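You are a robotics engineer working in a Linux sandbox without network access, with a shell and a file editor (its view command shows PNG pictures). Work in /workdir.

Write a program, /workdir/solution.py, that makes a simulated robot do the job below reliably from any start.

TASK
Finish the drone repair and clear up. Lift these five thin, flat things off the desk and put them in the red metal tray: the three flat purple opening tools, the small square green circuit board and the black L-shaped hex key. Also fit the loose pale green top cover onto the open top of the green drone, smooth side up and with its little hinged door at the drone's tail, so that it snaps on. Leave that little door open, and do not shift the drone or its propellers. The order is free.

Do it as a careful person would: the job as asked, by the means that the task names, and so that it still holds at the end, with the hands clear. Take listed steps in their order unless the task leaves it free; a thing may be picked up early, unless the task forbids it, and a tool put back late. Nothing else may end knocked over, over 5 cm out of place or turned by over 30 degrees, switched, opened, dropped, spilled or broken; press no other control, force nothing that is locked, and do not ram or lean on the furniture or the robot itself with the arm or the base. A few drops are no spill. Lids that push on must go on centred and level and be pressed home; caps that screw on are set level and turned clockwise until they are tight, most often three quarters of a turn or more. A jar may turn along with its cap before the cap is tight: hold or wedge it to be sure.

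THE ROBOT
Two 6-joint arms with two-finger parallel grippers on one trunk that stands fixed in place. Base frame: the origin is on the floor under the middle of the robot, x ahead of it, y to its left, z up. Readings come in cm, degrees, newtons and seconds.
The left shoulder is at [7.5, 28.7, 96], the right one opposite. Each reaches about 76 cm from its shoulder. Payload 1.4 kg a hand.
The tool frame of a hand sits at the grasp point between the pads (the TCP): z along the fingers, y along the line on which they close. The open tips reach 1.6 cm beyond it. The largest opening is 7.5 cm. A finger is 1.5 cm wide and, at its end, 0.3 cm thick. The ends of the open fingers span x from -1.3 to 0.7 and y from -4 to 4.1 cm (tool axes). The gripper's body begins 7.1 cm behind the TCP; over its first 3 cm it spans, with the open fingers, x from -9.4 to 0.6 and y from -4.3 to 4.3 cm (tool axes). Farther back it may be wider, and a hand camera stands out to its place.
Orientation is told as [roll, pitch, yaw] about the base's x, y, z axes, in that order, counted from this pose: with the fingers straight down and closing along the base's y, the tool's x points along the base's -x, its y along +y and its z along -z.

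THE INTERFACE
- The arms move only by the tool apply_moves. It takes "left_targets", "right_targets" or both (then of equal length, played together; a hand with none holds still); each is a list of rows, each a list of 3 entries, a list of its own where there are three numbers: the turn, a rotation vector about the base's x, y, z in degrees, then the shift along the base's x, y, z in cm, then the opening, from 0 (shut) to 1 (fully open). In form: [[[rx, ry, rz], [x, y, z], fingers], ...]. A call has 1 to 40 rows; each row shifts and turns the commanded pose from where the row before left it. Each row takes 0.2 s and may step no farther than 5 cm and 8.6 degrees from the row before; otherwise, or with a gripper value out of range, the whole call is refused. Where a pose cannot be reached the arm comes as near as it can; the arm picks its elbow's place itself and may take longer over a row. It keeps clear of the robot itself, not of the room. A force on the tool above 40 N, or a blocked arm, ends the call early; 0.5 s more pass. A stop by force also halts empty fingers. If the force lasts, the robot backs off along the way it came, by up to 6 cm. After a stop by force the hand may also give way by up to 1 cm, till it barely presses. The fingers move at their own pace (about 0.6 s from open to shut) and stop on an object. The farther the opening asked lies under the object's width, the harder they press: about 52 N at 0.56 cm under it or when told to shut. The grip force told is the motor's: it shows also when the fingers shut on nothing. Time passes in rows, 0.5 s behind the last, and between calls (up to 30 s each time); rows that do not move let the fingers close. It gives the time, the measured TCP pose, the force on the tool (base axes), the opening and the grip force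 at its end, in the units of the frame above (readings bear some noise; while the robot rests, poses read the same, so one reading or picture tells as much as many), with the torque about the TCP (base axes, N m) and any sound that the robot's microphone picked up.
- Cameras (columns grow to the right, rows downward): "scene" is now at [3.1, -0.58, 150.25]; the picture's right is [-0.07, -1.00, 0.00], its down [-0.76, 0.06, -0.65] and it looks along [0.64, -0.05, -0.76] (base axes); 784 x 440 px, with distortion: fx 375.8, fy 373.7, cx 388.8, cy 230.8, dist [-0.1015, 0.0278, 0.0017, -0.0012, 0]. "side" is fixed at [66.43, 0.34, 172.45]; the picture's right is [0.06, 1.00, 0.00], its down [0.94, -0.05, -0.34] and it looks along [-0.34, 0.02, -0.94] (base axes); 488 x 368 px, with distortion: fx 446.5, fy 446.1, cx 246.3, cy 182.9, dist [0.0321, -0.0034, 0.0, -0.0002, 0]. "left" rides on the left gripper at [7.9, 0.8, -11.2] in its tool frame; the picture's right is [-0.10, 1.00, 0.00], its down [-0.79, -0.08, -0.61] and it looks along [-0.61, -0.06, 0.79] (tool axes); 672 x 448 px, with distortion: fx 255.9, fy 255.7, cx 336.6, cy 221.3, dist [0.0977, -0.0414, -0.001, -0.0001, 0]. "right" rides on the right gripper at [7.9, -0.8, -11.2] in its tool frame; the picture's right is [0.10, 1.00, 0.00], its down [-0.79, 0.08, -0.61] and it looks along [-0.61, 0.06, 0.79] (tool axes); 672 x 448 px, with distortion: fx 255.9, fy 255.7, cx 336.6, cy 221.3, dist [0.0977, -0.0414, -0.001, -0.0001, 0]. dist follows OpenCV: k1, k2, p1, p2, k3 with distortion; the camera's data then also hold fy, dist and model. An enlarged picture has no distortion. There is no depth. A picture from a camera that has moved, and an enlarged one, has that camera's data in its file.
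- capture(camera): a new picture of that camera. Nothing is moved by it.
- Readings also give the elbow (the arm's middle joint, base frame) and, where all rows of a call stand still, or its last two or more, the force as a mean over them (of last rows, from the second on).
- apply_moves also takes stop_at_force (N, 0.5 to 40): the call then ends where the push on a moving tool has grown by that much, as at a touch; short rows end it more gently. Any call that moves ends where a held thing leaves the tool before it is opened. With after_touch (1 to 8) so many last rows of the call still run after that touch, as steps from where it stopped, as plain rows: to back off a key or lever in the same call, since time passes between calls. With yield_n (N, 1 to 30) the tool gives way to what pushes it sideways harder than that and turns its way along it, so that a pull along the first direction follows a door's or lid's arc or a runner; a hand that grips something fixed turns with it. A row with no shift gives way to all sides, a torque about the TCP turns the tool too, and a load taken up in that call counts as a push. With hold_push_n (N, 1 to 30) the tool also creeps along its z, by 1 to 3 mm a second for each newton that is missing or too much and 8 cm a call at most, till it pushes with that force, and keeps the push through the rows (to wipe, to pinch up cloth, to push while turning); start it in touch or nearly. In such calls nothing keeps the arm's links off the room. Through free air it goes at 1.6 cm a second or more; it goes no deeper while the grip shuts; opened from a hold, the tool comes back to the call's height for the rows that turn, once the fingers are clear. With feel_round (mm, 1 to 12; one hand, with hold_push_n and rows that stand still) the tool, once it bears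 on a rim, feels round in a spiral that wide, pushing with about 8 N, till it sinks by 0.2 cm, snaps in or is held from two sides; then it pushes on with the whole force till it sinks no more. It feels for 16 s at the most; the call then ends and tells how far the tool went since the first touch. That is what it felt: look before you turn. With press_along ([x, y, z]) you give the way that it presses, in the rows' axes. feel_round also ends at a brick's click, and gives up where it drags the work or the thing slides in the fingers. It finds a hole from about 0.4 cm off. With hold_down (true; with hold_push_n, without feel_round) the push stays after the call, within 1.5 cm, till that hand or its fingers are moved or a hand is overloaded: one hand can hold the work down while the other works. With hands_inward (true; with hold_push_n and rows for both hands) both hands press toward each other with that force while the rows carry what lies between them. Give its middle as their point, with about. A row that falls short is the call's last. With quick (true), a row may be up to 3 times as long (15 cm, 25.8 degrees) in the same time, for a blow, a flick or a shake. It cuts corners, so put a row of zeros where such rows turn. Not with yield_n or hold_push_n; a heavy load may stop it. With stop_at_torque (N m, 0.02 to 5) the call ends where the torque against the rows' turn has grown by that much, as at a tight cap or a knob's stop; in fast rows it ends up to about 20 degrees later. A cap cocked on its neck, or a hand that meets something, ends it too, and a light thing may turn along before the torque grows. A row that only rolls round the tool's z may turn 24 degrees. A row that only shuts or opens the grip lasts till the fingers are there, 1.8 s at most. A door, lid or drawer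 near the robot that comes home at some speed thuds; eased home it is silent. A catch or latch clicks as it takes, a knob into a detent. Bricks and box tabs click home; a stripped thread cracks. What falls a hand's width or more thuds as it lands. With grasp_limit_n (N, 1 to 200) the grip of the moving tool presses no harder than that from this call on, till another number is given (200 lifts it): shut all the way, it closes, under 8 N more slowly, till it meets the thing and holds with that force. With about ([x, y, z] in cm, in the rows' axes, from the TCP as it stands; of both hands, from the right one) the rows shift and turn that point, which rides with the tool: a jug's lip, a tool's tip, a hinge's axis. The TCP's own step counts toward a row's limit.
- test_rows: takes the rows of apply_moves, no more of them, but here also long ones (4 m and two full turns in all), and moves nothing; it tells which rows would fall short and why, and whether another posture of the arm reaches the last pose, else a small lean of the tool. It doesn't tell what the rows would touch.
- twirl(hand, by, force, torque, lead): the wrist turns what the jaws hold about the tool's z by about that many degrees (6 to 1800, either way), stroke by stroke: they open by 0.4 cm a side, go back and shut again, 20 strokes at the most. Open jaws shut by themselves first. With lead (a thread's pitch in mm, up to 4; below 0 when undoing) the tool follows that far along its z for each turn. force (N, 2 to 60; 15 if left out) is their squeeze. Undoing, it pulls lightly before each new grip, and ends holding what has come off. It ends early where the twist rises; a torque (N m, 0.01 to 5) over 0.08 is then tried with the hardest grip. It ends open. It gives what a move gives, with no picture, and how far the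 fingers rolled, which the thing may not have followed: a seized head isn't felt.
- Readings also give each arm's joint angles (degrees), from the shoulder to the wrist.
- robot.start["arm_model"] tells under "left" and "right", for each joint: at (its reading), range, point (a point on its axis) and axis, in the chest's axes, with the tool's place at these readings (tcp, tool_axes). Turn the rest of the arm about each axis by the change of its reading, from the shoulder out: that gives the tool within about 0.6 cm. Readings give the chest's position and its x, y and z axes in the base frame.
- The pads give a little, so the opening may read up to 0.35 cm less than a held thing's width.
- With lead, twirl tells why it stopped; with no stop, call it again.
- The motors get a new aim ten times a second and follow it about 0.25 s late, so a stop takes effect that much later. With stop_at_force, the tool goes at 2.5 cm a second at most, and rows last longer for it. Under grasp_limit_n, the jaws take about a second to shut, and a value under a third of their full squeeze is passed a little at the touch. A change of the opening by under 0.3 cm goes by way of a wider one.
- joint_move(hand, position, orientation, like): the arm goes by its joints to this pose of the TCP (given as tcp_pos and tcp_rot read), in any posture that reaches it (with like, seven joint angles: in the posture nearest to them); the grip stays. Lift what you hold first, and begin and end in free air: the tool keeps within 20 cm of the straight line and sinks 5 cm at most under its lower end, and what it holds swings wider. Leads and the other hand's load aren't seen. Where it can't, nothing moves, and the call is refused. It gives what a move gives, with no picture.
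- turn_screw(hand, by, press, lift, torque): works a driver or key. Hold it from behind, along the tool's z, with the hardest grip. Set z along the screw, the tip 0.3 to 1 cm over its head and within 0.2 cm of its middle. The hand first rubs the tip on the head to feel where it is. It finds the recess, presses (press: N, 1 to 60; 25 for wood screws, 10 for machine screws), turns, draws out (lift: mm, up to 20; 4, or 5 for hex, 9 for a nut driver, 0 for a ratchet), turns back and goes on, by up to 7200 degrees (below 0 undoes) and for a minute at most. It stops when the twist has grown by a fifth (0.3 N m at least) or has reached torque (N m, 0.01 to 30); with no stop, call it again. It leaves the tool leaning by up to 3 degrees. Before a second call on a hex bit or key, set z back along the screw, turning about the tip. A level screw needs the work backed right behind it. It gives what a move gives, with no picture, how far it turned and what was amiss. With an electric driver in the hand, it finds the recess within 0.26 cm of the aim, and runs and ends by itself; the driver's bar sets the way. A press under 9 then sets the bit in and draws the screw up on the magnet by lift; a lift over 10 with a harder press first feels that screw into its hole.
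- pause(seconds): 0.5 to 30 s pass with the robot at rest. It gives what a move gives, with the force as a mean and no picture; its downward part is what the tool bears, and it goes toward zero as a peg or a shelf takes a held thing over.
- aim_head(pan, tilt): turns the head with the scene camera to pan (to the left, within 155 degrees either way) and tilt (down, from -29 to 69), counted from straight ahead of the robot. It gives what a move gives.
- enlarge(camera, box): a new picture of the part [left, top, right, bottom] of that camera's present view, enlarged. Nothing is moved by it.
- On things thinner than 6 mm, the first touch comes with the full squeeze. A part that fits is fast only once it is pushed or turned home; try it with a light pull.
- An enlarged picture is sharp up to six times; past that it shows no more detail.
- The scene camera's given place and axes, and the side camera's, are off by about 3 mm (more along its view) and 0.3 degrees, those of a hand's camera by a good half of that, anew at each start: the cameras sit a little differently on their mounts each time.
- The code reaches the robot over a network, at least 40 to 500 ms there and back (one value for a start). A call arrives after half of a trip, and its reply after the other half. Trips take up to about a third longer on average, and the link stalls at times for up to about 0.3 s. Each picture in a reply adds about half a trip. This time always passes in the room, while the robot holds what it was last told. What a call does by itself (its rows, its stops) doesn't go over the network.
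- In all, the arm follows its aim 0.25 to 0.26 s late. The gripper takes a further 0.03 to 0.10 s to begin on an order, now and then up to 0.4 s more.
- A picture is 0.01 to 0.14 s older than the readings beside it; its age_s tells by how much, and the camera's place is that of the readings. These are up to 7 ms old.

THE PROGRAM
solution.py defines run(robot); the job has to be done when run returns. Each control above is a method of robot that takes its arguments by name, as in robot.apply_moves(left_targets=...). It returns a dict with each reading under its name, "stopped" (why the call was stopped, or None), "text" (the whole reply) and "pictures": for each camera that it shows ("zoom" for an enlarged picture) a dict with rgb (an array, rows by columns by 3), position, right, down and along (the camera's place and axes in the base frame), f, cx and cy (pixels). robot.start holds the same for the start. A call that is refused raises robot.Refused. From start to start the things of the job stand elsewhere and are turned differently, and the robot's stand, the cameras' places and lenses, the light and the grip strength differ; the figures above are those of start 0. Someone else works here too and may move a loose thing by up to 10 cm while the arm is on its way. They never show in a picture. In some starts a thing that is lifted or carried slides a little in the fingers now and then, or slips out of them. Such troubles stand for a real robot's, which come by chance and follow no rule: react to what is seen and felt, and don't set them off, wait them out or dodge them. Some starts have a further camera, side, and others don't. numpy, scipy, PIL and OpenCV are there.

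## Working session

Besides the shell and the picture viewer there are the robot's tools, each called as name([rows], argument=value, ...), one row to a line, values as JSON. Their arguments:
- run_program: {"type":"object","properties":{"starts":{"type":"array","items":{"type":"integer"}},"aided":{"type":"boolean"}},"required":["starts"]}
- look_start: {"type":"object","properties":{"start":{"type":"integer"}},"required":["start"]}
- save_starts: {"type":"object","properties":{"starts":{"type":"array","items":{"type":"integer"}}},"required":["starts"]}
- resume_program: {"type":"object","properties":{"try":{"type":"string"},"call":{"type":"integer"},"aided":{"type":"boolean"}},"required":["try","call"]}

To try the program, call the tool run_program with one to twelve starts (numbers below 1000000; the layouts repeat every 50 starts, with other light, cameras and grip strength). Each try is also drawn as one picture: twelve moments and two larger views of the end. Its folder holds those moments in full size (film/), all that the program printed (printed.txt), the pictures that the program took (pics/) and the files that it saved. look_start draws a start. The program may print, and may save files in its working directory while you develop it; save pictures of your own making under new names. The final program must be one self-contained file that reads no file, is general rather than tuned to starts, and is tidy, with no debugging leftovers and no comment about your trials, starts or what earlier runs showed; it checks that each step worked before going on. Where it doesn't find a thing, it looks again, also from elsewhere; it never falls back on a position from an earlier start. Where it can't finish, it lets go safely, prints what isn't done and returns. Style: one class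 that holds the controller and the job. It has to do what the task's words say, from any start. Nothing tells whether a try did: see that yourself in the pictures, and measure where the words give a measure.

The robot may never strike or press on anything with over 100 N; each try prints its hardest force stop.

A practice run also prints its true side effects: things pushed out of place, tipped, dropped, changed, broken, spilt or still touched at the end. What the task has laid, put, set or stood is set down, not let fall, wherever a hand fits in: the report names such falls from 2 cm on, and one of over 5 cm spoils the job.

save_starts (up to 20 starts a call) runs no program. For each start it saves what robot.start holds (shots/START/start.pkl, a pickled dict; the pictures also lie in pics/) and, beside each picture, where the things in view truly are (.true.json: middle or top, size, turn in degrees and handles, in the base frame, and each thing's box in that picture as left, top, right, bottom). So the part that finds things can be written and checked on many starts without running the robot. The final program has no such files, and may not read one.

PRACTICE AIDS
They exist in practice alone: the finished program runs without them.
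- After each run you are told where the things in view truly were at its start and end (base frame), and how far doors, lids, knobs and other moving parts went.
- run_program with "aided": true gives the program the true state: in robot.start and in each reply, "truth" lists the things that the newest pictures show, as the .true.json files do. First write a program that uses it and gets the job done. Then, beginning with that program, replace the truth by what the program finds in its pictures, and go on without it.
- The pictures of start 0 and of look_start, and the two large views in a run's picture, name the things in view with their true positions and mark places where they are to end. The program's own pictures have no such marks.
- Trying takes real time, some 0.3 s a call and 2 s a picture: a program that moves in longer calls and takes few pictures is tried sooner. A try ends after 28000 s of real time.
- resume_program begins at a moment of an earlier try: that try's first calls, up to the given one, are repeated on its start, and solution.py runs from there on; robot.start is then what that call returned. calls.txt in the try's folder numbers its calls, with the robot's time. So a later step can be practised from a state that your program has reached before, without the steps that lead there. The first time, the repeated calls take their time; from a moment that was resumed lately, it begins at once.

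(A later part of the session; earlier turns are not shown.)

```bash
cd /workdir && ls runs/053_start134 && cut -c1-220 runs/053_start134/log.txt | head -120
```

```text
calls.txt
chart00.v
chart53.v
film
film.png
l01.v
l02.v
l03.v
l04.v
l05.v
l06.v
l07.v
l08.v
l09.v
l10.v
l11.v
l12.v
l13.v
l14.v
l15.v
l16.v
l17.v
l18.v
l19.v
l20.v
l21.v
l22.v
l23.v
l24.v
l25.v
l26.v
l27.v
l28.v
l29.v
l30.v
l31.v
l32.v
l33.v
l34.v
l35.v
l36.v
l37.v
l38.v
l39.v
l40.v
l41.v
l42.v
l43.v
l44.v
l45.v
l46.v
l47.v
l48.v
l49.v
l50.v
l51.v
l52.v
l53.v
log.txt
pics
printed.txt
solution.py
   8 L00 stock tray 1.00 [48.62 3.89 75.03 | -0.1 0.3 177.2]
   8 L00 stock drone 0.95 [37.35 25.27 75.00 | -0.0 -0.0 -90.5]
   8 L00 stock board 0.98 [38.17 -34.55 75.00 | 0.0 0.0 1.7]
   8 L00 stock wedge 0.98 [51.28 -7.74 75.00 | 0.0 0.0 3.5]
   8 L00 stock case opener 0.97 [47.76 -22.39 75.00 | 0.0 0.0 160.3]
   8 L00 stock pry tool 0.96 [53.38 -15.39 75.00 | 0.0 0.0 22.9]
   8 L00 stock hex key 0.75 [37.30 -7.44 75.00 | 0.0 0.0 -139.9]
   8 L00 stock cover 0.75 [47.26 35.33 75.00 | -0.0 -0.0 -87.9]
  22 L01 plan hex key right 36.69 -7.95 75.06 h40 t10 s0 op2.3 cost 1.1/2.7 -> 46.77 4.81 75.94 h30 t20 s0
  25 L02 spot hex key 0.80 [37.28 -7.38 75.00 | 0.0 0.0 -139.7]
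  32 L03 spot hex key 0.87 [37.28 -7.39 75.00 | 0.0 0.0 -140.0]
  38 L03 touch hex key [36.32 -8.16 77.10 | 179.9 9.7 -139.9] F [-1.3, -0.6, 10.8]
  41 L03 shut hex key 0.52 [36.39 -8.05 77.10 | 179.9 10.0 -139.9] F [-0.5, 0.9, 10.8]
  41 L04 hold hex key 0.92 [-0.11 0.03 -0.00 | 0.0 0.0 -0.4]
  44 L05 hold hex key 0.91 [-0.01 -0.05 0.00 | 0.0 0.0 0.0]
  49 L06 hold hex key 0.91 [0.13 0.02 0.02 | -0.1 0.0 0.5]
  49 L06 tray 0.84 [0.01 0.03 -0.00 | 0.1 0.1 0.0]
  49 L06 berth 1.66 [45.84 4.53 77.89 | -180.0 20.0 -150.0]
  51 L06 gently [47.07 5.19 79.48 | -0.1 9.8 -150.2]
  55 L07 hold hex key 0.86 [-0.00 -0.00 -0.00 | -0.0 -0.0 0.0]
  55 L07 tray 0.83 [-0.02 0.00 -0.01 | 0.0 0.0 0.0]
  63 L08 in tray hex key 0.79 [0.23 -0.04 -0.73 | -0.1 -9.7 0.5]
  63 L08 plan wedge right 49.02 -7.88 75.06 h4 t10 s-0 op3.5 cost 1.1/2.6 -> 47.85 3.52 75.60 h30 t20 s0
  66 L09 spot wedge 0.97 [51.28 -7.79 75.00 | 0.0 0.0 3.5]
  74 L10 spot wedge 0.97 [51.23 -7.78 75.00 | 0.0 0.0 3.4]
  81 L10 touch wedge [48.81 -7.85 77.03 | 179.8 10.3 -176.5] F [-3.3, -2.2, 7.5]
  82 L10 shut wedge 1.62 [48.94 -7.84 77.05 | 179.9 10.6 -176.5] F [-0.2, -0.3, 7.1]
  82 L11 hold wedge 0.97 [0.06 -0.05 -0.00 | -0.0 -0.0 -2.5]
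  86 L12 hold wedge 0.91 [-0.08 -0.10 0.00 | 0.0 0.0 0.1]
  90 L13 hold wedge 0.91 [0.06 0.10 -0.01 | 0.2 0.0 1.0]
  90 L13 tray 0.76 [0.03 -0.00 0.02 | -0.1 0.0 -0.1]
  90 L13 berth 1.14 [46.97 3.27 77.59 | -180.0 20.0 -150.0]
  92 L13 gently [49.17 4.32 78.00 | 0.2 -9.8 28.5]
  95 L14 hold wedge 1.00 [-0.13 -0.01 0.02 | 0.1 0.0 0.3]
  95 L14 tray 0.75 [-0.00 -0.01 0.01 | -0.1 -0.1 -0.0]
 104 L15 in tray wedge 0.97 [-0.26 -0.10 -0.74 | -1.1 10.0 -2.9]
 104 L15 plan pry tool right 53.68 -15.27 75.15 h23 t20 s0 op2.5 cost 1.6/3.2 -> 49.98 2.21 76.16 h30 t30 s0
 107 L16 spot pry tool 0.95 [53.39 -15.50 75.00 | 0.0 0.0 22.7]
 116 L17 spot pry tool 0.95 [53.39 -15.49 75.00 | 0.0 0.0 22.7]
 122 L17 touch pry tool [53.47 -15.44 77.04 | -180.0 20.7 -157.3] F [-3.6, -0.9, 8.4]
 124 L17 shut pry tool 0.76 [53.64 -15.31 77.02 | 179.9 21.2 -157.4] F [-4.1, -2.1, 8.1]
 124 L18 hold pry tool 0.95 [0.19 -0.06 -0.00 | -0.0 -0.0 -1.3]
 127 L19 hold pry tool 0.95 [-0.03 -0.04 0.00 | -0.0 -0.0 -0.2]
 132 L19 low [52.59 -5.52 77.37 | -0.1 -8.8 27.4]
 134 L20 hold pry tool 0.94 [-0.23 0.03 0.04 | 0.1 0.0 0.3]
 134 L20 tray 0.84 [0.08 -0.03 0.05 | -0.2 -0.1 -0.2]
 134 L20 berth 1.16 [49.54 1.87 77.98 | -180.0 30.0 -158.0]
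 138 L20 gently [49.62 1.79 79.88 | 0.1 -10.2 20.8]
 141 L21 hold pry tool 1.03 [-0.22 -0.06 0.04 | -0.3 -0.0 -2.0]
 141 L21 tray 0.94 [-0.05 -0.01 -0.02 | 0.2 -0.1 0.0]
 152 L22 in tray pry tool 1.03 [-0.01 0.08 -0.51 | 0.6 9.7 4.2]
 152 L22 plan case opener right 47.50 -22.29 75.15 h-20 t20 s0 op4.0 cost 1.6/3.7 -> 47.81 3.37 76.42 h0 t30 s0
 156 L23 spot case opener 0.96 [47.74 -22.39 75.00 | 0.0 0.0 160.1]
 164 L24 spot case opener 0.95 [47.72 -22.39 75.00 | 0.0 0.0 160.0]
 170 L24 touch case opener [47.12 -22.12 77.10 | 179.8 20.5 160.1] F [-2.1, 0.8, 11.9]
 172 L24 shut case opener 2.05 [47.24 -22.20 77.10 | 180.0 20.8 160.4] F [-5.6, -0.8, 10.7]
 172 L25 hold case opener 1.01 [0.04 0.01 0.00 | -0.0 0.0 1.1]
 175 L26 hold case opener 1.01 [-0.03 0.02 -0.00 | -0.0 -0.0 0.3]
 178 L26 low [47.55 -5.82 76.89 | -0.0 6.4 174.4]
 182 L27 hold case opener 0.69 [-0.18 0.22 -0.03 | -0.1 0.0 0.5]
 182 L27 tray 0.82 [-0.04 -0.01 -0.02 | 0.1 -0.0 0.0]
 182 L27 berth 1.96 [48.51 3.84 78.31 | -180.0 30.0 -172.0]
 184 L27 gently [49.92 3.87 78.42 | 0.1 10.4 -170.0]
 189 L28 hold case opener 0.78 [0.22 -0.31 0.04 | 0.6 -0.0 -3.2]
 189 L28 tray 0.71 [0.05 0.01 0.03 | -0.1 -0.1 0.3]
 198 L29 in tray case opener 0.66 [0.03 -0.12 -0.92 | -1.2 -9.8 5.1]
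 198 L29 plan board right 38.51 -34.54 75.15 h2 t20 s0 op6.2 cost 1.6/4.9 -> 46.74 4.61 76.43 h0 t30 s0
 203 L30 spot board 0.97 [38.16 -34.65 75.00 | 0.0 0.0 0.1]
 210 L31 spot board 0.96 [38.06 -34.65 75.00 | 0.0 0.0 -0.0]
 213 L31 touch board [37.74 -34.74 77.18 | 179.8 19.7 179.8] F [-3.8, 0.3, 17.1]
 215 L31 shut board 4.31 [39.80 -34.79 77.14 | 179.9 24.5 179.6] F [-2.9, 0.7, 10.3]
 215 L32 hold board 0.73 [1.25 0.01 0.57 | -0.0 10.0 -0.3]
 219 L33 hold board 0.69 [-0.01 -0.16 -0.00 | 0.4 0.0 -3.5]
 223 L33 low [44.49 -6.86 76.86 | -1.3 3.5 -4.3]
 227 L34 hold board 0.71 [0.07 -0.08 0.00 | -0.3 0.2 12.9]
 227 L34 tray 0.88 [-0.01 -0.01 -0.01 | 0.0 0.0 -0.3]
 227 L34 berth 2.90 [46.67 4.00 77.63 | -180.0 30.0 -180.0]
 232 L34 gently [46.39 3.59 79.24 | -0.2 -0.1 8.9]
 235 L35 hold board 0.56 [0.17 0.29 -0.00 | -0.0 -0.0 -4.3]
 235 L35 tray 0.86 [0.08 -0.04 0.04 | 0.0 -0.2 -0.0]
 245 L36 in tray board 0.93 [1.01 0.03 -0.84 | -0.4 -0.1 -9.2]
 259 L38 drone 0.95 [37.34 25.31 75.02 | 0.2 0.0 -90.6]
 259 L38 plan cover left SLIDE 47.60 36.85 76.30 h92 t-0 s0 by [5.33 2.75 0.  ]
 266 L39 spot cover 0.77 [47.24 35.33 74.99 | -0.2 0.1 -88.1]
 270 L40 spot cover 0.78 [47.24 35.33 74.95 | 0.4 0.2 -88.1]
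 281 L40 drag [5.33 2.75 0.  ] [ 5.85  2.7  -0.  ] 47.87 37.01 76.39 h92 t-0 s-1 -> 53.64 39.65 76.25 h91 t-2 s2 lag [-0.54  2.23 -0.38 -3.68  1.91  0.32]
 284 L41 spot cover 0.89 [49.45 38.21 74.95 | -0.0 -0.0 -122.7]
 291 L42 drone 0.97 [37.56 25.97 75.01 | -0.2 0.2 -81.7]
 291 L42 plan cover left SLIDE 50.61 39.28 75.06 h57 t10 s0 by [3.23 2.36 0.  ]
 297 L43 spot cover 0.82 [49.47 38.25 74.96 | 0.3 -0.0 -122.9]
 302 L44 spot cover 0.72 [49.47 38.25 74.94 | 0.2 -0.3 -122.9]
 313 L45 spot cover 0.92 [52.30 40.08 74.90 | -0.3 0.8 -123.0]
 319 L46 drone 0.96 [37.56 25.95 75.01 | -0.2 -0.1 -81.8]
 319 L46 plan cover left 53.47 41.14 75.06 h57 t10 s0 op7.2 cost 2.1/4.3 -> 37.83 26.62 78.40 h98 t7 s1
 323 L47 spot cover 0.87 [52.31 40.08 74.90 | -0.1 0.9 -123.1]
 330 L48 spot cover 0.84 [52.32 40.10 74.90 | -0.8 -0.5 -123.0]
 336 L48 touch cover [53.49 41.01 76.57 | 180.0 10.4 -122.9] F [0.0, 0.2, 7.0]
 338 L48 shut cover 5.36 [53.43 41.16 76.56 | 179.8 10.5 -123.0] F [2.1, 0.6, 7.3]
 338 L49 hold cover 0.88 [-0.32 0.05 -0.12 | -1.6 -3.2 0.9]
 342 L50 hold cover 0.78 [-0.08 -0.05 0.03 | 0.3 0.8 0.0]
 347 L51 hold cover 0.78 [0.06 -0.01 0.02 | -0.3 -0.1 0.1]
 347 L51 arms 0.84
 351 L52 hold cover 0.76 [-0.04 0.02 0.02 | 0.2 -0.1 0.0]
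 351 L52 arms 0.99
 360 L52 EVENT snap None 37.88 26.59 78.50 h97 t9 s-1
 370 L53 seated 0.81 True [-0.00 0.15 0.11 | 1.2 -0.4 -0.3]
 374 L53 stock tray 1.00 [48.62 3.89 75.03 | -0.1 0.3 177.2]
 374 L53 stock board 0.52 [38.96 35.80 75.00 | 0.0 0.0 8.1]
 374 L53 stock hex key 0.43 [42.10 34.06 75.00 | 180.0 0.0 78.0]
 374 L53 stock case opener 0.19 [65.80 8.40 75.00 | 0.0 0.0 0.0]
 374 L53 stock wedge 0 None
 374 L53 stock pry tool 0 None
```

```bash
cd /workdir && cat src/a_head.py src/d_things.py src/f_plan.py
```

```text
"""Fit the top cover on the drone and clear five flat things from the desk into the red tray.

The head camera maps the desk. The hands find their true pose on that map by the
grain of the wood, which makes up for the error in the joints' readings.
Lengths are in cm, angles in degrees, and poses are 4 x 4 matrices.
"""
import re
from itertools import chain, product
from types import SimpleNamespace

import cv2
import numpy as np
from scipy.ndimage import gaussian_filter1d
from scipy.optimize import least_squares, minimize
from scipy.spatial.transform import Rotation

DESK = 75.0                                   # height of the desk
MAP_CORNER = np.array([74.0, 58.0])           # far left corner of the map
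MAP_SHAPE = (1000, 2320)
MAP_CELL = 0.05
WOOD = np.array([140.0, 115.0, 85.0])         # the colour that the desk is balanced to
DOWN = np.diag([-1.0, 1.0, -1.0])             # tool axes with the fingers straight down


def changed(record, **fields):
    return SimpleNamespace(**{**vars(record), **fields})


# ---------------------------------------------------------------- poses

def pose(position=(0, 0, 0), turn=np.eye(3)):
    matrix = np.eye(4)
    matrix[:3, :3], matrix[:3, 3] = turn, position
    return matrix


def euler(axes, angles):
    return Rotation.from_euler(axes, angles, degrees=True).as_matrix()


def flat_pose(x, y, yaw, z=DESK):
    return pose((x, y, z), euler("z", yaw))


def apply(matrix, points):
    return np.asarray(points, float) @ matrix[:3, :3].T + matrix[:3, 3]


def inverse(matrix):
    return pose(-matrix[:3, :3].T @ matrix[:3, 3], matrix[:3, :3].T)


def turn_vector(turn):
    return Rotation.from_matrix(turn).as_rotvec(degrees=True)


def yaw_of(matrix):
    return np.degrees(np.arctan2(matrix[1, 0], matrix[0, 0]))


def wrap(angle, period=360):
    return (angle + period / 2) % period - period / 2


def nudged(matrix, step):
    """The pose shifted by step[:3] and turned by step[3:] about its own origin."""
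    turn = Rotation.from_rotvec(step[3:], degrees=True).as_matrix()
    return pose(matrix[:3, 3] + step[:3], turn @ matrix[:3, :3])


def raised(matrix, height):
    return pose((0, 0, height)) @ matrix


def difference(goal, now):
    """The step that nudged() needs to get from now to goal."""
    return np.r_[goal[:3, 3] - now[:3, 3], turn_vector(goal[:3, :3] @ now[:3, :3].T)]


def distance(goal, now):
    """How far apart two poses are, ten degrees counting as a cm."""
    return np.linalg.norm(difference(goal, now) * [1, 1, 1, 0.1, 0.1, 0.1])


def median_pose(poses):
    return nudged(poses[0], np.median([difference(other, poses[0]) for other in poses], axis=0))


# ---------------------------------------------------------------- the things to be moved

def flat_thing(colour, height, outline, pinches, touches, skew=0, blade=(), rolls=False, sure=0.75):
    """A thing's description, with points that sample its shape.

    outline: the corners of its coloured part; blade: the spans of a steel part beyond that.
    pinches: places to pinch it, as x, y, the direction square to the pinch and the width there.
    touches: places to slide it by; skew: how far a pinch may lean; sure: the score at which it counts as found.
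    """
    corners = np.array(outline, np.float32)
    grid = slab((-6, 6), (-4, 4), (0, 0), 0.1)
    depth = np.array([cv2.pointPolygonTest(corners, (float(x), float(y)), True) for x, y, _ in grid])
    steel = slab(*blade, (0, 0), 0.3) if blade else np.zeros((0, 3))
    ring = np.c_[corners, np.zeros(len(corners))]
    return SimpleNamespace(
        colour=colour, height=height, pinches=pinches, touches=touches, skew=skew, blade=steel, rolls=rolls, sure=sure,
        inside=grid[(depth > 0.04) & (depth < 0.55)][::3], around=grid[np.abs(depth + 0.35) < 0.1][::3],
        body=np.r_[trace([np.r_[ring, ring[:1]]], 0.5)[0], ring, grid[depth > 0.6][::53], steel[::2]])


THINGS = {
    "hex key": flat_thing(
        colour="steel", height=0.5, skew=9, sure=0.66,
        outline=[(4.75, 3.35), (4.25, 3.35), (4.25, 0.7), (3.8, 0.25), (-4.75, 0.25), (-4.75, -0.25), (4.05, -0.25),
                 (4.75, 0.45)],
        pinches=[(1.0, 0, 0, 0.5), (-0.4, 0, 0, 0.5), (2.0, 0, 0, 0.5)], touches=[(1.0, 0), (-1.5, 0), (2.5, 0)]),
    "wedge": flat_thing(
        colour="purple", height=0.4, skew=3,
        outline=[(4.25, 0.27), (-1.8, 0.82), (-3.0, 0.75), (-4.27, 0.43), (-4.15, -1.02), (4.3, -0.27)],
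        pinches=[(-2.5, 0, 0, 1.65), (-2.0, 0, 0, 1.65), (-2.9, -0.05, 0, 1.65)],
        touches=[(-2.0, 0), (0, 0), (2.0, 0)]),
    "pry tool": flat_thing(
        colour="purple", height=0.4, rolls=True,
        outline=[(4.35, 0), (3.7, 0.38), (-3.7, 0.38), (-4.35, 0), (-3.7, -0.38), (3.7, -0.38)],
        pinches=[(0, 0, 0, 0.75), (1.3, 0, 0, 0.75), (-1.3, 0, 0, 0.75)], touches=[(0, 0)]),
    "case opener": flat_thing(
        colour="purple", height=0.4, skew=3,
        outline=[(3.2, 1.07), (-0.85, 1.07), (-0.85, -1.07), (3.55, -1.07)], blade=((-3.6, -1.0), (-0.6, 0.6)),
        pinches=[(0.6, 0, 0, 2.15), (1.6, 0, 0, 2.15)], touches=[(0.6, 0), (2.0, 0)]),
    "board": flat_thing(
        colour="green", height=0.3,
        outline=[(2.4, 2.2), (-2.4, 2.2), (-2.4, -2.2), (2.4, -2.2)],
        pinches=[(0, 0, 0, 4.4), (0, 0, 90, 4.8)], touches=[(0, 0)]),
    "cover": SimpleNamespace(
        colour="pale", height=1.3, skew=0, rolls=False, sure=0.55,
        body=np.r_[trace(COVER_OUTLINE, 0.5)[0], slab((-6, 5), (-1.5, 1.5), (1, 1), 0.8)],
        pinches=[(-1.52, 0.4, 0, 5.4)], touches=[(-1.5, 0.4)]),
}
OVER = pose(turn=np.diag([1.0, -1.0, -1.0]))               # turns a flat thing on its back


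def on_desk(place):
    return place[2, 3] < DESK + 0.6 and abs(place[2, 2]) > 0.993


def laid_flat(place, height):
    return flat_pose(*place[:2, 3], yaw_of(place), height) @ (OVER if place[2, 2] < 0 else np.eye(4))


def thing_layers(name):
    thing = THINGS[name]
    layers = [(thing.colour, thing.inside, 1.0), (thing.colour, thing.around, -1.0)]
    if len(thing.blade):
        return [(colour, points, 0.85 * weight) for colour, points, weight in layers] + [("grey", thing.blade, 0.15)]
    if name == "hex key":                                  # its short arm tells it from tweezers and cables
        return [(colour, points[part], 0.5 * weight) for colour, points, weight in layers
                for part in (points[:, 1] > 0.8, points[:, 1] <= 0.8)]
    return layers


def fit_thing(name, view, guess, visible=0.3):
    """Refine the pose of a thing. Also gives how well it matches (1 at best), if such a share is visible."""
    if name == "cover":
        return fit_cover([view], guess, NEARLY_LEVEL)
    height = guess[2, 3] - DESK + 0.3
    top, layers = colour_masks(view, guess[:3, 3], 8, height, 1), thing_layers(name)

    def placed(step):
        return nudged(guess, np.r_[step[:2], 0, 0, 0, 10 * step[2]])

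    def misfit(step):
        total = weights = 0
        for colour, points, weight in layers:
            pixels = project(top, apply(raised(placed(step), 0.3), points))
            total += weight * np.nan_to_num(sample(top.masks[colour], pixels)).mean()
            weights += abs(weight) * np.nan_to_num(sample(top.masks["seen"], pixels)).mean() / 2
        return -total / max(weights, visible) + 0.01 * np.sum(step ** 2)

    fit = minimize(misfit, np.zeros(3), method="Nelder-Mead",
                   options={"initial_simplex": np.r_[np.zeros((1, 3)), 0.25 * np.eye(3)], "xatol": 0.01})
    return placed(fit.x), -fit.fun


def find_thing(name, view, centre, radius, height=0.0):
    """Search for a thing; a flat one may lie either way up."""
    if name == "cover":
        return find_cover(view, centre, radius, height)
    top = colour_masks(view, centre, radius, height + 0.3, 2)
    symmetric = name in ("board", "pry tool")
    fits = []
    for side in (np.eye(4),) if symmetric else (np.eye(4), OVER):
        layers = [(colour, apply(side, points), weight) for colour, points, weight in thing_layers(name)]
        guess = best_match(top, layers, range(0, 180 if symmetric else 360, 6), 6.5)[1]
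        fits.append(fit_thing(name, view, raised(guess, height) @ side, 0.8))
    return better(*fits)


# ---------------------------------------------------------------- the gripper and the room it has

FULL_OPENING = 7.5
TIP = 1.6                                                  # from the TCP to the ends of the fingers
MARGINS = (0.1, 0.25, 0.45, 0.7, 1.1)                      # the grades in which room is measured
MARGIN_COSTS = 0.5 / np.array(MARGINS)
RELIEF_CELL = 0.1
DESK_FACE = 1.0                                            # how much of the desk's front face the map shows
WRIST = np.r_[slab((-9.4, 0.6), (-5.5, 5.5), (-7.1, -7.1), 1.5), slab((6.2, 9.6), (-3, 3), (-9.9, -9.9), 1.5),
              slab((11, 11), (-3, 3), (-11.7, -11.7), 1.5)]


def finger_points(shut, opening, swell=0.0):
    """What the finger on the tool's +y sweeps between two openings."""
    slices = []
    for up in (-swell, 0.4, 0.9, 1.5, 2.1, 2.8, 3.5, 4.3, 5.2, 6.2, 7.4, 8.7):
        outside = opening / 2 + np.interp(up, (0, 2.5, 4.5, 6.8), (0.3, 0.7, 1.5, 2.6))
        slices.append(slab((-0.5 - up - swell, 0.6 + swell), (shut / 2 - swell, outside + swell), (TIP - up, TIP - up),
                           0.45 + up / 8))
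    return np.vstack(slices)


def gripper_points(shut, opening):
    finger = finger_points(shut, opening)
    return np.r_[finger, finger * (1, -1, 1), WRIST]


def gripper_solids(tool, opening):
    """Convex parts of the gripper, a little swollen, as its camera sees them."""
    finger = finger_points(opening, opening, 0.2)
    parts = [finger[finger[:, 2] > -2], finger[finger[:, 2] < -1]]
    parts += [part * (1, -1, 1) for part in parts] + [slab((-9.4, 1.2), (-6, 6), (-13, -6.8), 3)]
    return [apply(tool, part) for part in parts]


def tool_pose(point, heading, tilt=0.0, skew=0.0):
    """The tool with its fingertips at a point: tilted about the pinch, camera side down, and skewed across it."""
    turn = euler("ZYX", (heading, -tilt, skew)) @ DOWN
    return pose(point - turn @ (np.clip(tilt / 30, -0.45, 0.45), 0, TIP), turn)


def cells_of(points):
    """Row and column of points in a relief."""
    cells = np.round((MAP_CORNER - points[..., :2]) / RELIEF_CELL).astype(int)
    return cells[..., 0].clip(0, MAP_SHAPE[0] // 2 - 1), cells[..., 1].clip(0, MAP_SHAPE[1] // 2 - 1)


def disc(radius):
    return cv2.getStructuringElement(cv2.MORPH_ELLIPSE, (2 * round(radius / RELIEF_CELL) + 1,) * 2)


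def relief_of(points, radius):
    """A map of heights above the desk, from the points that stand there."""
    relief = np.zeros((MAP_SHAPE[0] // 2, MAP_SHAPE[1] // 2), np.float32)
    cells, reach = cells_of(points), round(radius / RELIEF_CELL)
    np.maximum.at(relief, cells, points[:, 2] - DESK)
    box = tuple(slice(max(0, index.min() - reach), index.max() + reach + 1) for index in cells)
    relief[box] = cv2.dilate(relief[box], disc(radius))
    return relief


def drone_relief(drone, body=True):
    blades = np.array(DRONE_BLADES)
    middles = blades + np.diff(blades, axis=1) * [[0.1], [-0.25]]
    parts = [(trace(blades, 0.1)[0], 0.4, 0.2), (trace(middles, 0.1)[0], 0.75, 0.2),
             (trace(DRONE_MOTORS, 0.1)[0], 1.0, 0.6), (trace(DRONE_ARMS, 0.1)[0], 0.6, 0.4)]
    if body:
        parts += [(trace(DRONE_RIM, 0.1)[0], 0.5, 0.1), (slab((-5.8, 6.2), (-1.5, 1.5), (4, 4)), 1.2, 1.0)]
    return np.max([relief_of(apply(raised(drone, above), points), radius) for points, radius, above in parts], 0)


def tray_walls(tray):
    """Points along the foot and the top of the tray's walls."""
    x, y = TRAY_HALF
    spans = [((-x, x), (side * y,) * 2) for side in (-1, 1)] + [((side * x,) * 2, (-y, y)) for side in (-1, 1)]
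    return apply(tray, np.vstack([slab(xs, ys, (z, z), 0.1) for xs, ys in spans for z in (0.3, TRAY_HEIGHT)]))


def inside_tray(view, tray):
    """The view with all blanked out but the inside of the tray."""
    opening = hiding(changed(view, hidden=None), [apply(tray, slab((-5.9, 5.9), (-4.7, 4.7), (TRAY_HEIGHT,) * 2, 2))])
    return changed(view, hidden=view.hidden | (1 - opening.hidden), on_red=True)


def outside_tray(view, tray):
    return hiding(view, [apply(tray, slab((-6.4, 6.4), (-5.2, 5.2), (0, TRAY_HEIGHT), 4))])


def in_tray(tray, points):
    return (np.abs(apply(inverse(tray), points)[..., :2]) < TRAY_HALF).all(-1)


def study_desk(chart):
    """The x of the desk's front edge, and a relief of the large things that stand at the back."""
    masks = colours(chart.rgb[::2, ::2])
    edge = MAP_CORNER[0] - RELIEF_CELL * np.flatnonzero(masks["wood"][:, 60:-60].mean(1) > 0.4).max() + DESK_FACE
    relief = np.zeros(masks["wood"].shape, np.float32)
    for colour, height in (("blue", 0.6), ("grey", 2.6)):
        solid = cv2.morphologyEx(masks[colour].astype(np.uint8), cv2.MORPH_CLOSE, disc(0.3))
        solid &= cv2.dilate(cv2.erode(solid, disc(3.0)), disc(4.0))
        for outline in cv2.findContours(solid, cv2.RETR_EXTERNAL, cv2.CHAIN_APPROX_SIMPLE)[0]:
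            if cv2.contourArea(outline) > 25 / RELIEF_CELL ** 2:
                cv2.fillConvexPoly(relief, cv2.convexHull(outline), height)
    relief[cells_of(np.array([edge + 3, 0]))[0]:] = 0
    return edge, relief


def ceilings(relief, margins=MARGINS):
    """For each margin, the heights that a point must stay above to keep it."""
    grown = [cv2.dilate(relief, disc(margin)) for margin in margins]
    return [np.where(heights > 0, DESK + heights + margin, -np.inf) for heights, margin in zip(grown, margins)]


def carried(poses, points):
    poses = np.asarray(poses)
    return points @ poses[:, :3, :3].transpose(0, 2, 1) + poses[:, None, :3, 3]


def lifts_needed(levels, poses, points):
    """For each margin and each pose, how far its points must be raised to keep that margin."""
    places = carried(poses, points)
    cells = cells_of(places)
    return np.array([(level[cells] - places[..., 2]).max(1) for level in levels])


def tightness(levels, poses, points):
    """The cost of each pose for the little room that its points have; infinite where they would touch."""
    return np.where(lifts_needed(levels, poses, points) < 0, MARGIN_COSTS[:, None], np.inf).min(0)


# ---------------------------------------------------------------- planning

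RELEASE = 0.8                                              # how much the fingers open to let go
HOVER = 4.8                                                # height for looking at a thing
TILTS = (-15, 0, 10, 20, 30, 40)


def heading_of(place, direction):
    along = place[:3, :3] @ euler("z", direction)[:, 0]
    return np.degrees(np.arctan2(along[1], along[0]))


def strain(arm, tools):
    """The cost of each pose for how far the arm must stretch; infinite where it cannot reach."""
    joints, reached = solve(arm, tools)
    return np.where(reached, (np.maximum(LEAST_BEND + 22 - joints[:, 2], 0) / 8) ** 2, np.inf)


def over(arm, point, turn=0):
    """The most upright pose in which an arm easily reaches a point with its fingertips."""
    heading = np.degrees(np.arctan2(*(point - arm.points[0])[1::-1])) + turn
    tools = np.array([tool_pose(point, heading, tilt) for tilt in (0, 10, 20, 30, 40)])
    return tools[np.r_[strain(arm, tools)[:-1] < 1, True].argmax()]


def repeats(hold, tried):
    return sum(distance(hold, earlier) < 0.7 for earlier in tried)


def pinch_options(name, place, arm, levels, edge, tried):
    """Ways to pinch a thing where it lies, the best first; holds that were tried before come later."""
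    thing, options, level = THINGS[name], [], laid_flat(place, DESK)
    perch = np.eye(4) if on_desk(place) else place @ inverse(level)
    for rank, (x, y, direction, width) in enumerate(thing.pinches):
        point = apply(level, (x, y, 0))
        tilts = TILTS[:-1] if name == "cover" else TILTS
        ways = list(product(heading_of(place, direction) + np.array([0, 180]), tilts, {0, thing.skew, -thing.skew}))
        lead = (thing.height / 4, 0, 0)                    # the fingers widen away from the camera
        tools = perch @ np.array([tool_pose(point - euler("z", way[0]) @ lead, *way) for way in ways])
        awkward = strain(arm, tools) + [0.2 * rank + (tilt / 25) ** 2 + 0.8 * bool(skew) for _, tilt, skew in ways]
        for slack in (1.8, 1.1):
            opening = width + slack
            tips = carried(tools, np.array([(0, side * opening / 2, TIP) for side in (-1, 1)]))
            overhang = np.clip(edge + 0.5 - tips[..., 0], 0, 1)
            overhang[tips[..., 2] > tips[:, ::-1, 2] + 0.1] *= 0.3     # the higher finger cannot catch on the edge
            tight = tightness(levels, tools, gripper_points(width, opening))
            costs = awkward + 0.9 / slack + tight + 6 * overhang.sum(1)
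            options += [SimpleNamespace(cost=cost + repeats(inverse(tool) @ place, tried), tool=tool,
                                        hold=inverse(tool) @ place, width=width, opening=opening, shift=None)
                        for cost, tool in zip(costs, tools) if cost < 8]
    return sorted(options, key=lambda option: option.cost)


def touch_options(name, place, arm, levels, edge, tried):
    """Ways to set the fingertips on a thing, behind one that would roll, or loosely round the cover's waist."""
    thing, options = THINGS[name], []
    _, _, direction, width = thing.pinches[0]
    if name == "cover":                                    # pressed from above, it may tip up against the drone
        options = [changed(pinch, cost=pinch.cost - 2, hook=np.zeros(3), cage=width + 0.3,
                           points=gripper_points(width, pinch.opening))
                   for pinch in pinch_options(name, place, arm, levels, edge, [])]
    for (rank, (x, y)), turn in product(enumerate(thing.touches), range(0, 360, 30)):
        heading = heading_of(place, direction) + turn
        hook = euler("z", heading)[:, 0] * (thing.rolls and turn in (90, 270))
        point = apply(place, (x, y, 0)) + (1.1 * hook if hook.any() else (0, 0, thing.height))
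        apart = turn in (90, 270) or turn in (0, 180) and width > 2.5      # tips apart keep it from turning
        effort = 0.5 * rank + 3 * (thing.rolls and not hook.any())
        for opening, skews in [(1.5 if width > 2.5 else 2.2, [0])] * apart + [(0.3, (0, 12, -12, 24, -24))]:
            ways = list(product(TILTS, skews))
            tools = np.array([tool_pose(point, heading, *way) for way in ways])
            points = gripper_points(opening, opening)
            leans = [(tilt / 25) ** 2 + (skew / 18) ** 2 for tilt, skew in ways]
            costs = strain(arm, tools) + leans + effort + (opening < 1)
            options += [SimpleNamespace(cost=cost + 2 * repeats(inverse(tool) @ place, tried), tool=tool, hook=hook,
                                        hold=inverse(tool) @ place, opening=opening, cage=None, points=points)
                        for cost, tool in zip(costs + tightness(levels, tools, points), tools) if cost < 11]
    return sorted(options, key=lambda option: option.cost)


def slide_headings(name, place, drone):
    """Any way, unless a rear motor rests on the cover: a pull across the diagonal would swing the drone round."""
    feet = apply(drone, np.array(DRONE_MOTORS)[:, 1])
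    for foot, far_leg in zip(feet[2:], feet[1::-1]):
        if name == "cover" and np.linalg.norm((apply(place, THINGS[name].body) - foot)[:, :2], axis=1).min() < 0.7:
            return np.degrees(np.arctan2(*(foot - far_leg)[1::-1])) + np.array([-8, 0, 8])
    return range(0, 360, 15)


def slide_options(name, place, arm, relief, edge, tried, headings):
    """Ways to draw a thing into the open or nearer to the arm, each with how much that eases its lot."""
    levels, body = ceilings(relief), apply(place, THINGS[name].body)
    gaps = RELIEF_CELL * cv2.distanceTransform(np.uint8(relief == 0), cv2.DIST_L2, 5)
    touches = touch_options(name, place, arm, levels, edge, tried)

    def trouble(shift):
        crowding = [np.mean(np.exp(-gaps[cells_of(body + share * shift)] / 0.6)) for share in np.linspace(0, 1, 7)]
        end = body + shift
        return (30 * max(crowding) + 10 * np.mean(crowding) + max(0, 3.5 - gaps[cells_of(end)].min())
                + 0.5 * max(0, np.linalg.norm((end.mean(0) - arm.points[0])[:2]) - 45)
                + 2 * max(0, edge + 1.5 - end[:, 0].min()) + 0.1 * np.linalg.norm(shift))

    shifts = [euler("z", angle) @ (length, 0, 0) for angle in headings for length in (2.5, 4, 6, 9, 13)]
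    for shift in sorted(shifts, key=trouble)[:20]:
        best = SimpleNamespace(cost=12)
        pulling = [touch for touch in touches if touch.hook @ shift <= -0.8 * touch.hook.any() * np.linalg.norm(shift)]
        for touch in pulling[:60]:
            if touch.cost < best.cost:
                tools = np.array([pose(share * shift) @ touch.tool for share in np.linspace(0, 1, 7)])
                cost = touch.cost + tightness(levels, tools[1:], touch.points).max()
                if cost < best.cost and (cost := cost + strain(arm, tools[-1])[0]) < best.cost:
                    best = changed(touch, cost=cost, shift=shift, gain=trouble(0 * shift) - trouble(shift))
        if best.cost < 12:
            yield best


def berths_in(tray, arm, headings=range(0, 360, 15), step=1.0):
    """The poses with the fingertips on the tray's floor that the arm reaches, and the strain of each."""
    points = apply(tray, slab((-4.5, 4.5), (-3, 3), (TRAY_FLOOR, TRAY_FLOOR), step))
    upright = np.array([tool_pose(np.zeros(3), heading, tilt) for heading in headings for tilt in TILTS])
    tools = np.concatenate([pose(point) @ upright for point in points])
    costs = strain(arm, tools)
    return tools[costs < np.inf], costs[costs < np.inf]


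def best_berth(name, hold, width, berths, tray, levels, pile):
    """The cost and the tool pose at which to let go of a thing; as low as there is room for."""
    points = np.r_[apply(hold, THINGS[name].body), [(0, 0, TIP)]]
    tools, costs = berths
    lean = np.degrees(np.arccos(np.abs((tools @ hold)[:, 2, 2]).clip(0, 1)))
    fitting = (lean < 24) & in_tray(tray, carried(tools, points)).all(1)
    tools, costs, lean = tools[fitting], costs[fitting], lean[fitting]
    if not len(tools):
        return np.inf, None
    places = carried(tools, points)
    below = pile[cells_of(places)]
    tools[:, 2, 3] += (DESK + TRAY_FLOOR + below - places[..., 2]).max(1)
    falls = lifts_needed(levels, tools, np.r_[points, gripper_points(width, width + RELEASE)]).clip(0)
    costs = (np.where(falls < 2.8, 2 * falls + falls ** 2, np.inf) + MARGIN_COSTS[:, None]
             + costs + (lean / 15) ** 2 + 3 * below.mean(1) + below.max(1))
    margin, best = np.unravel_index(costs.argmin(), costs.shape)
    return costs[margin, best], raised(tools[best], falls[margin, best])
```

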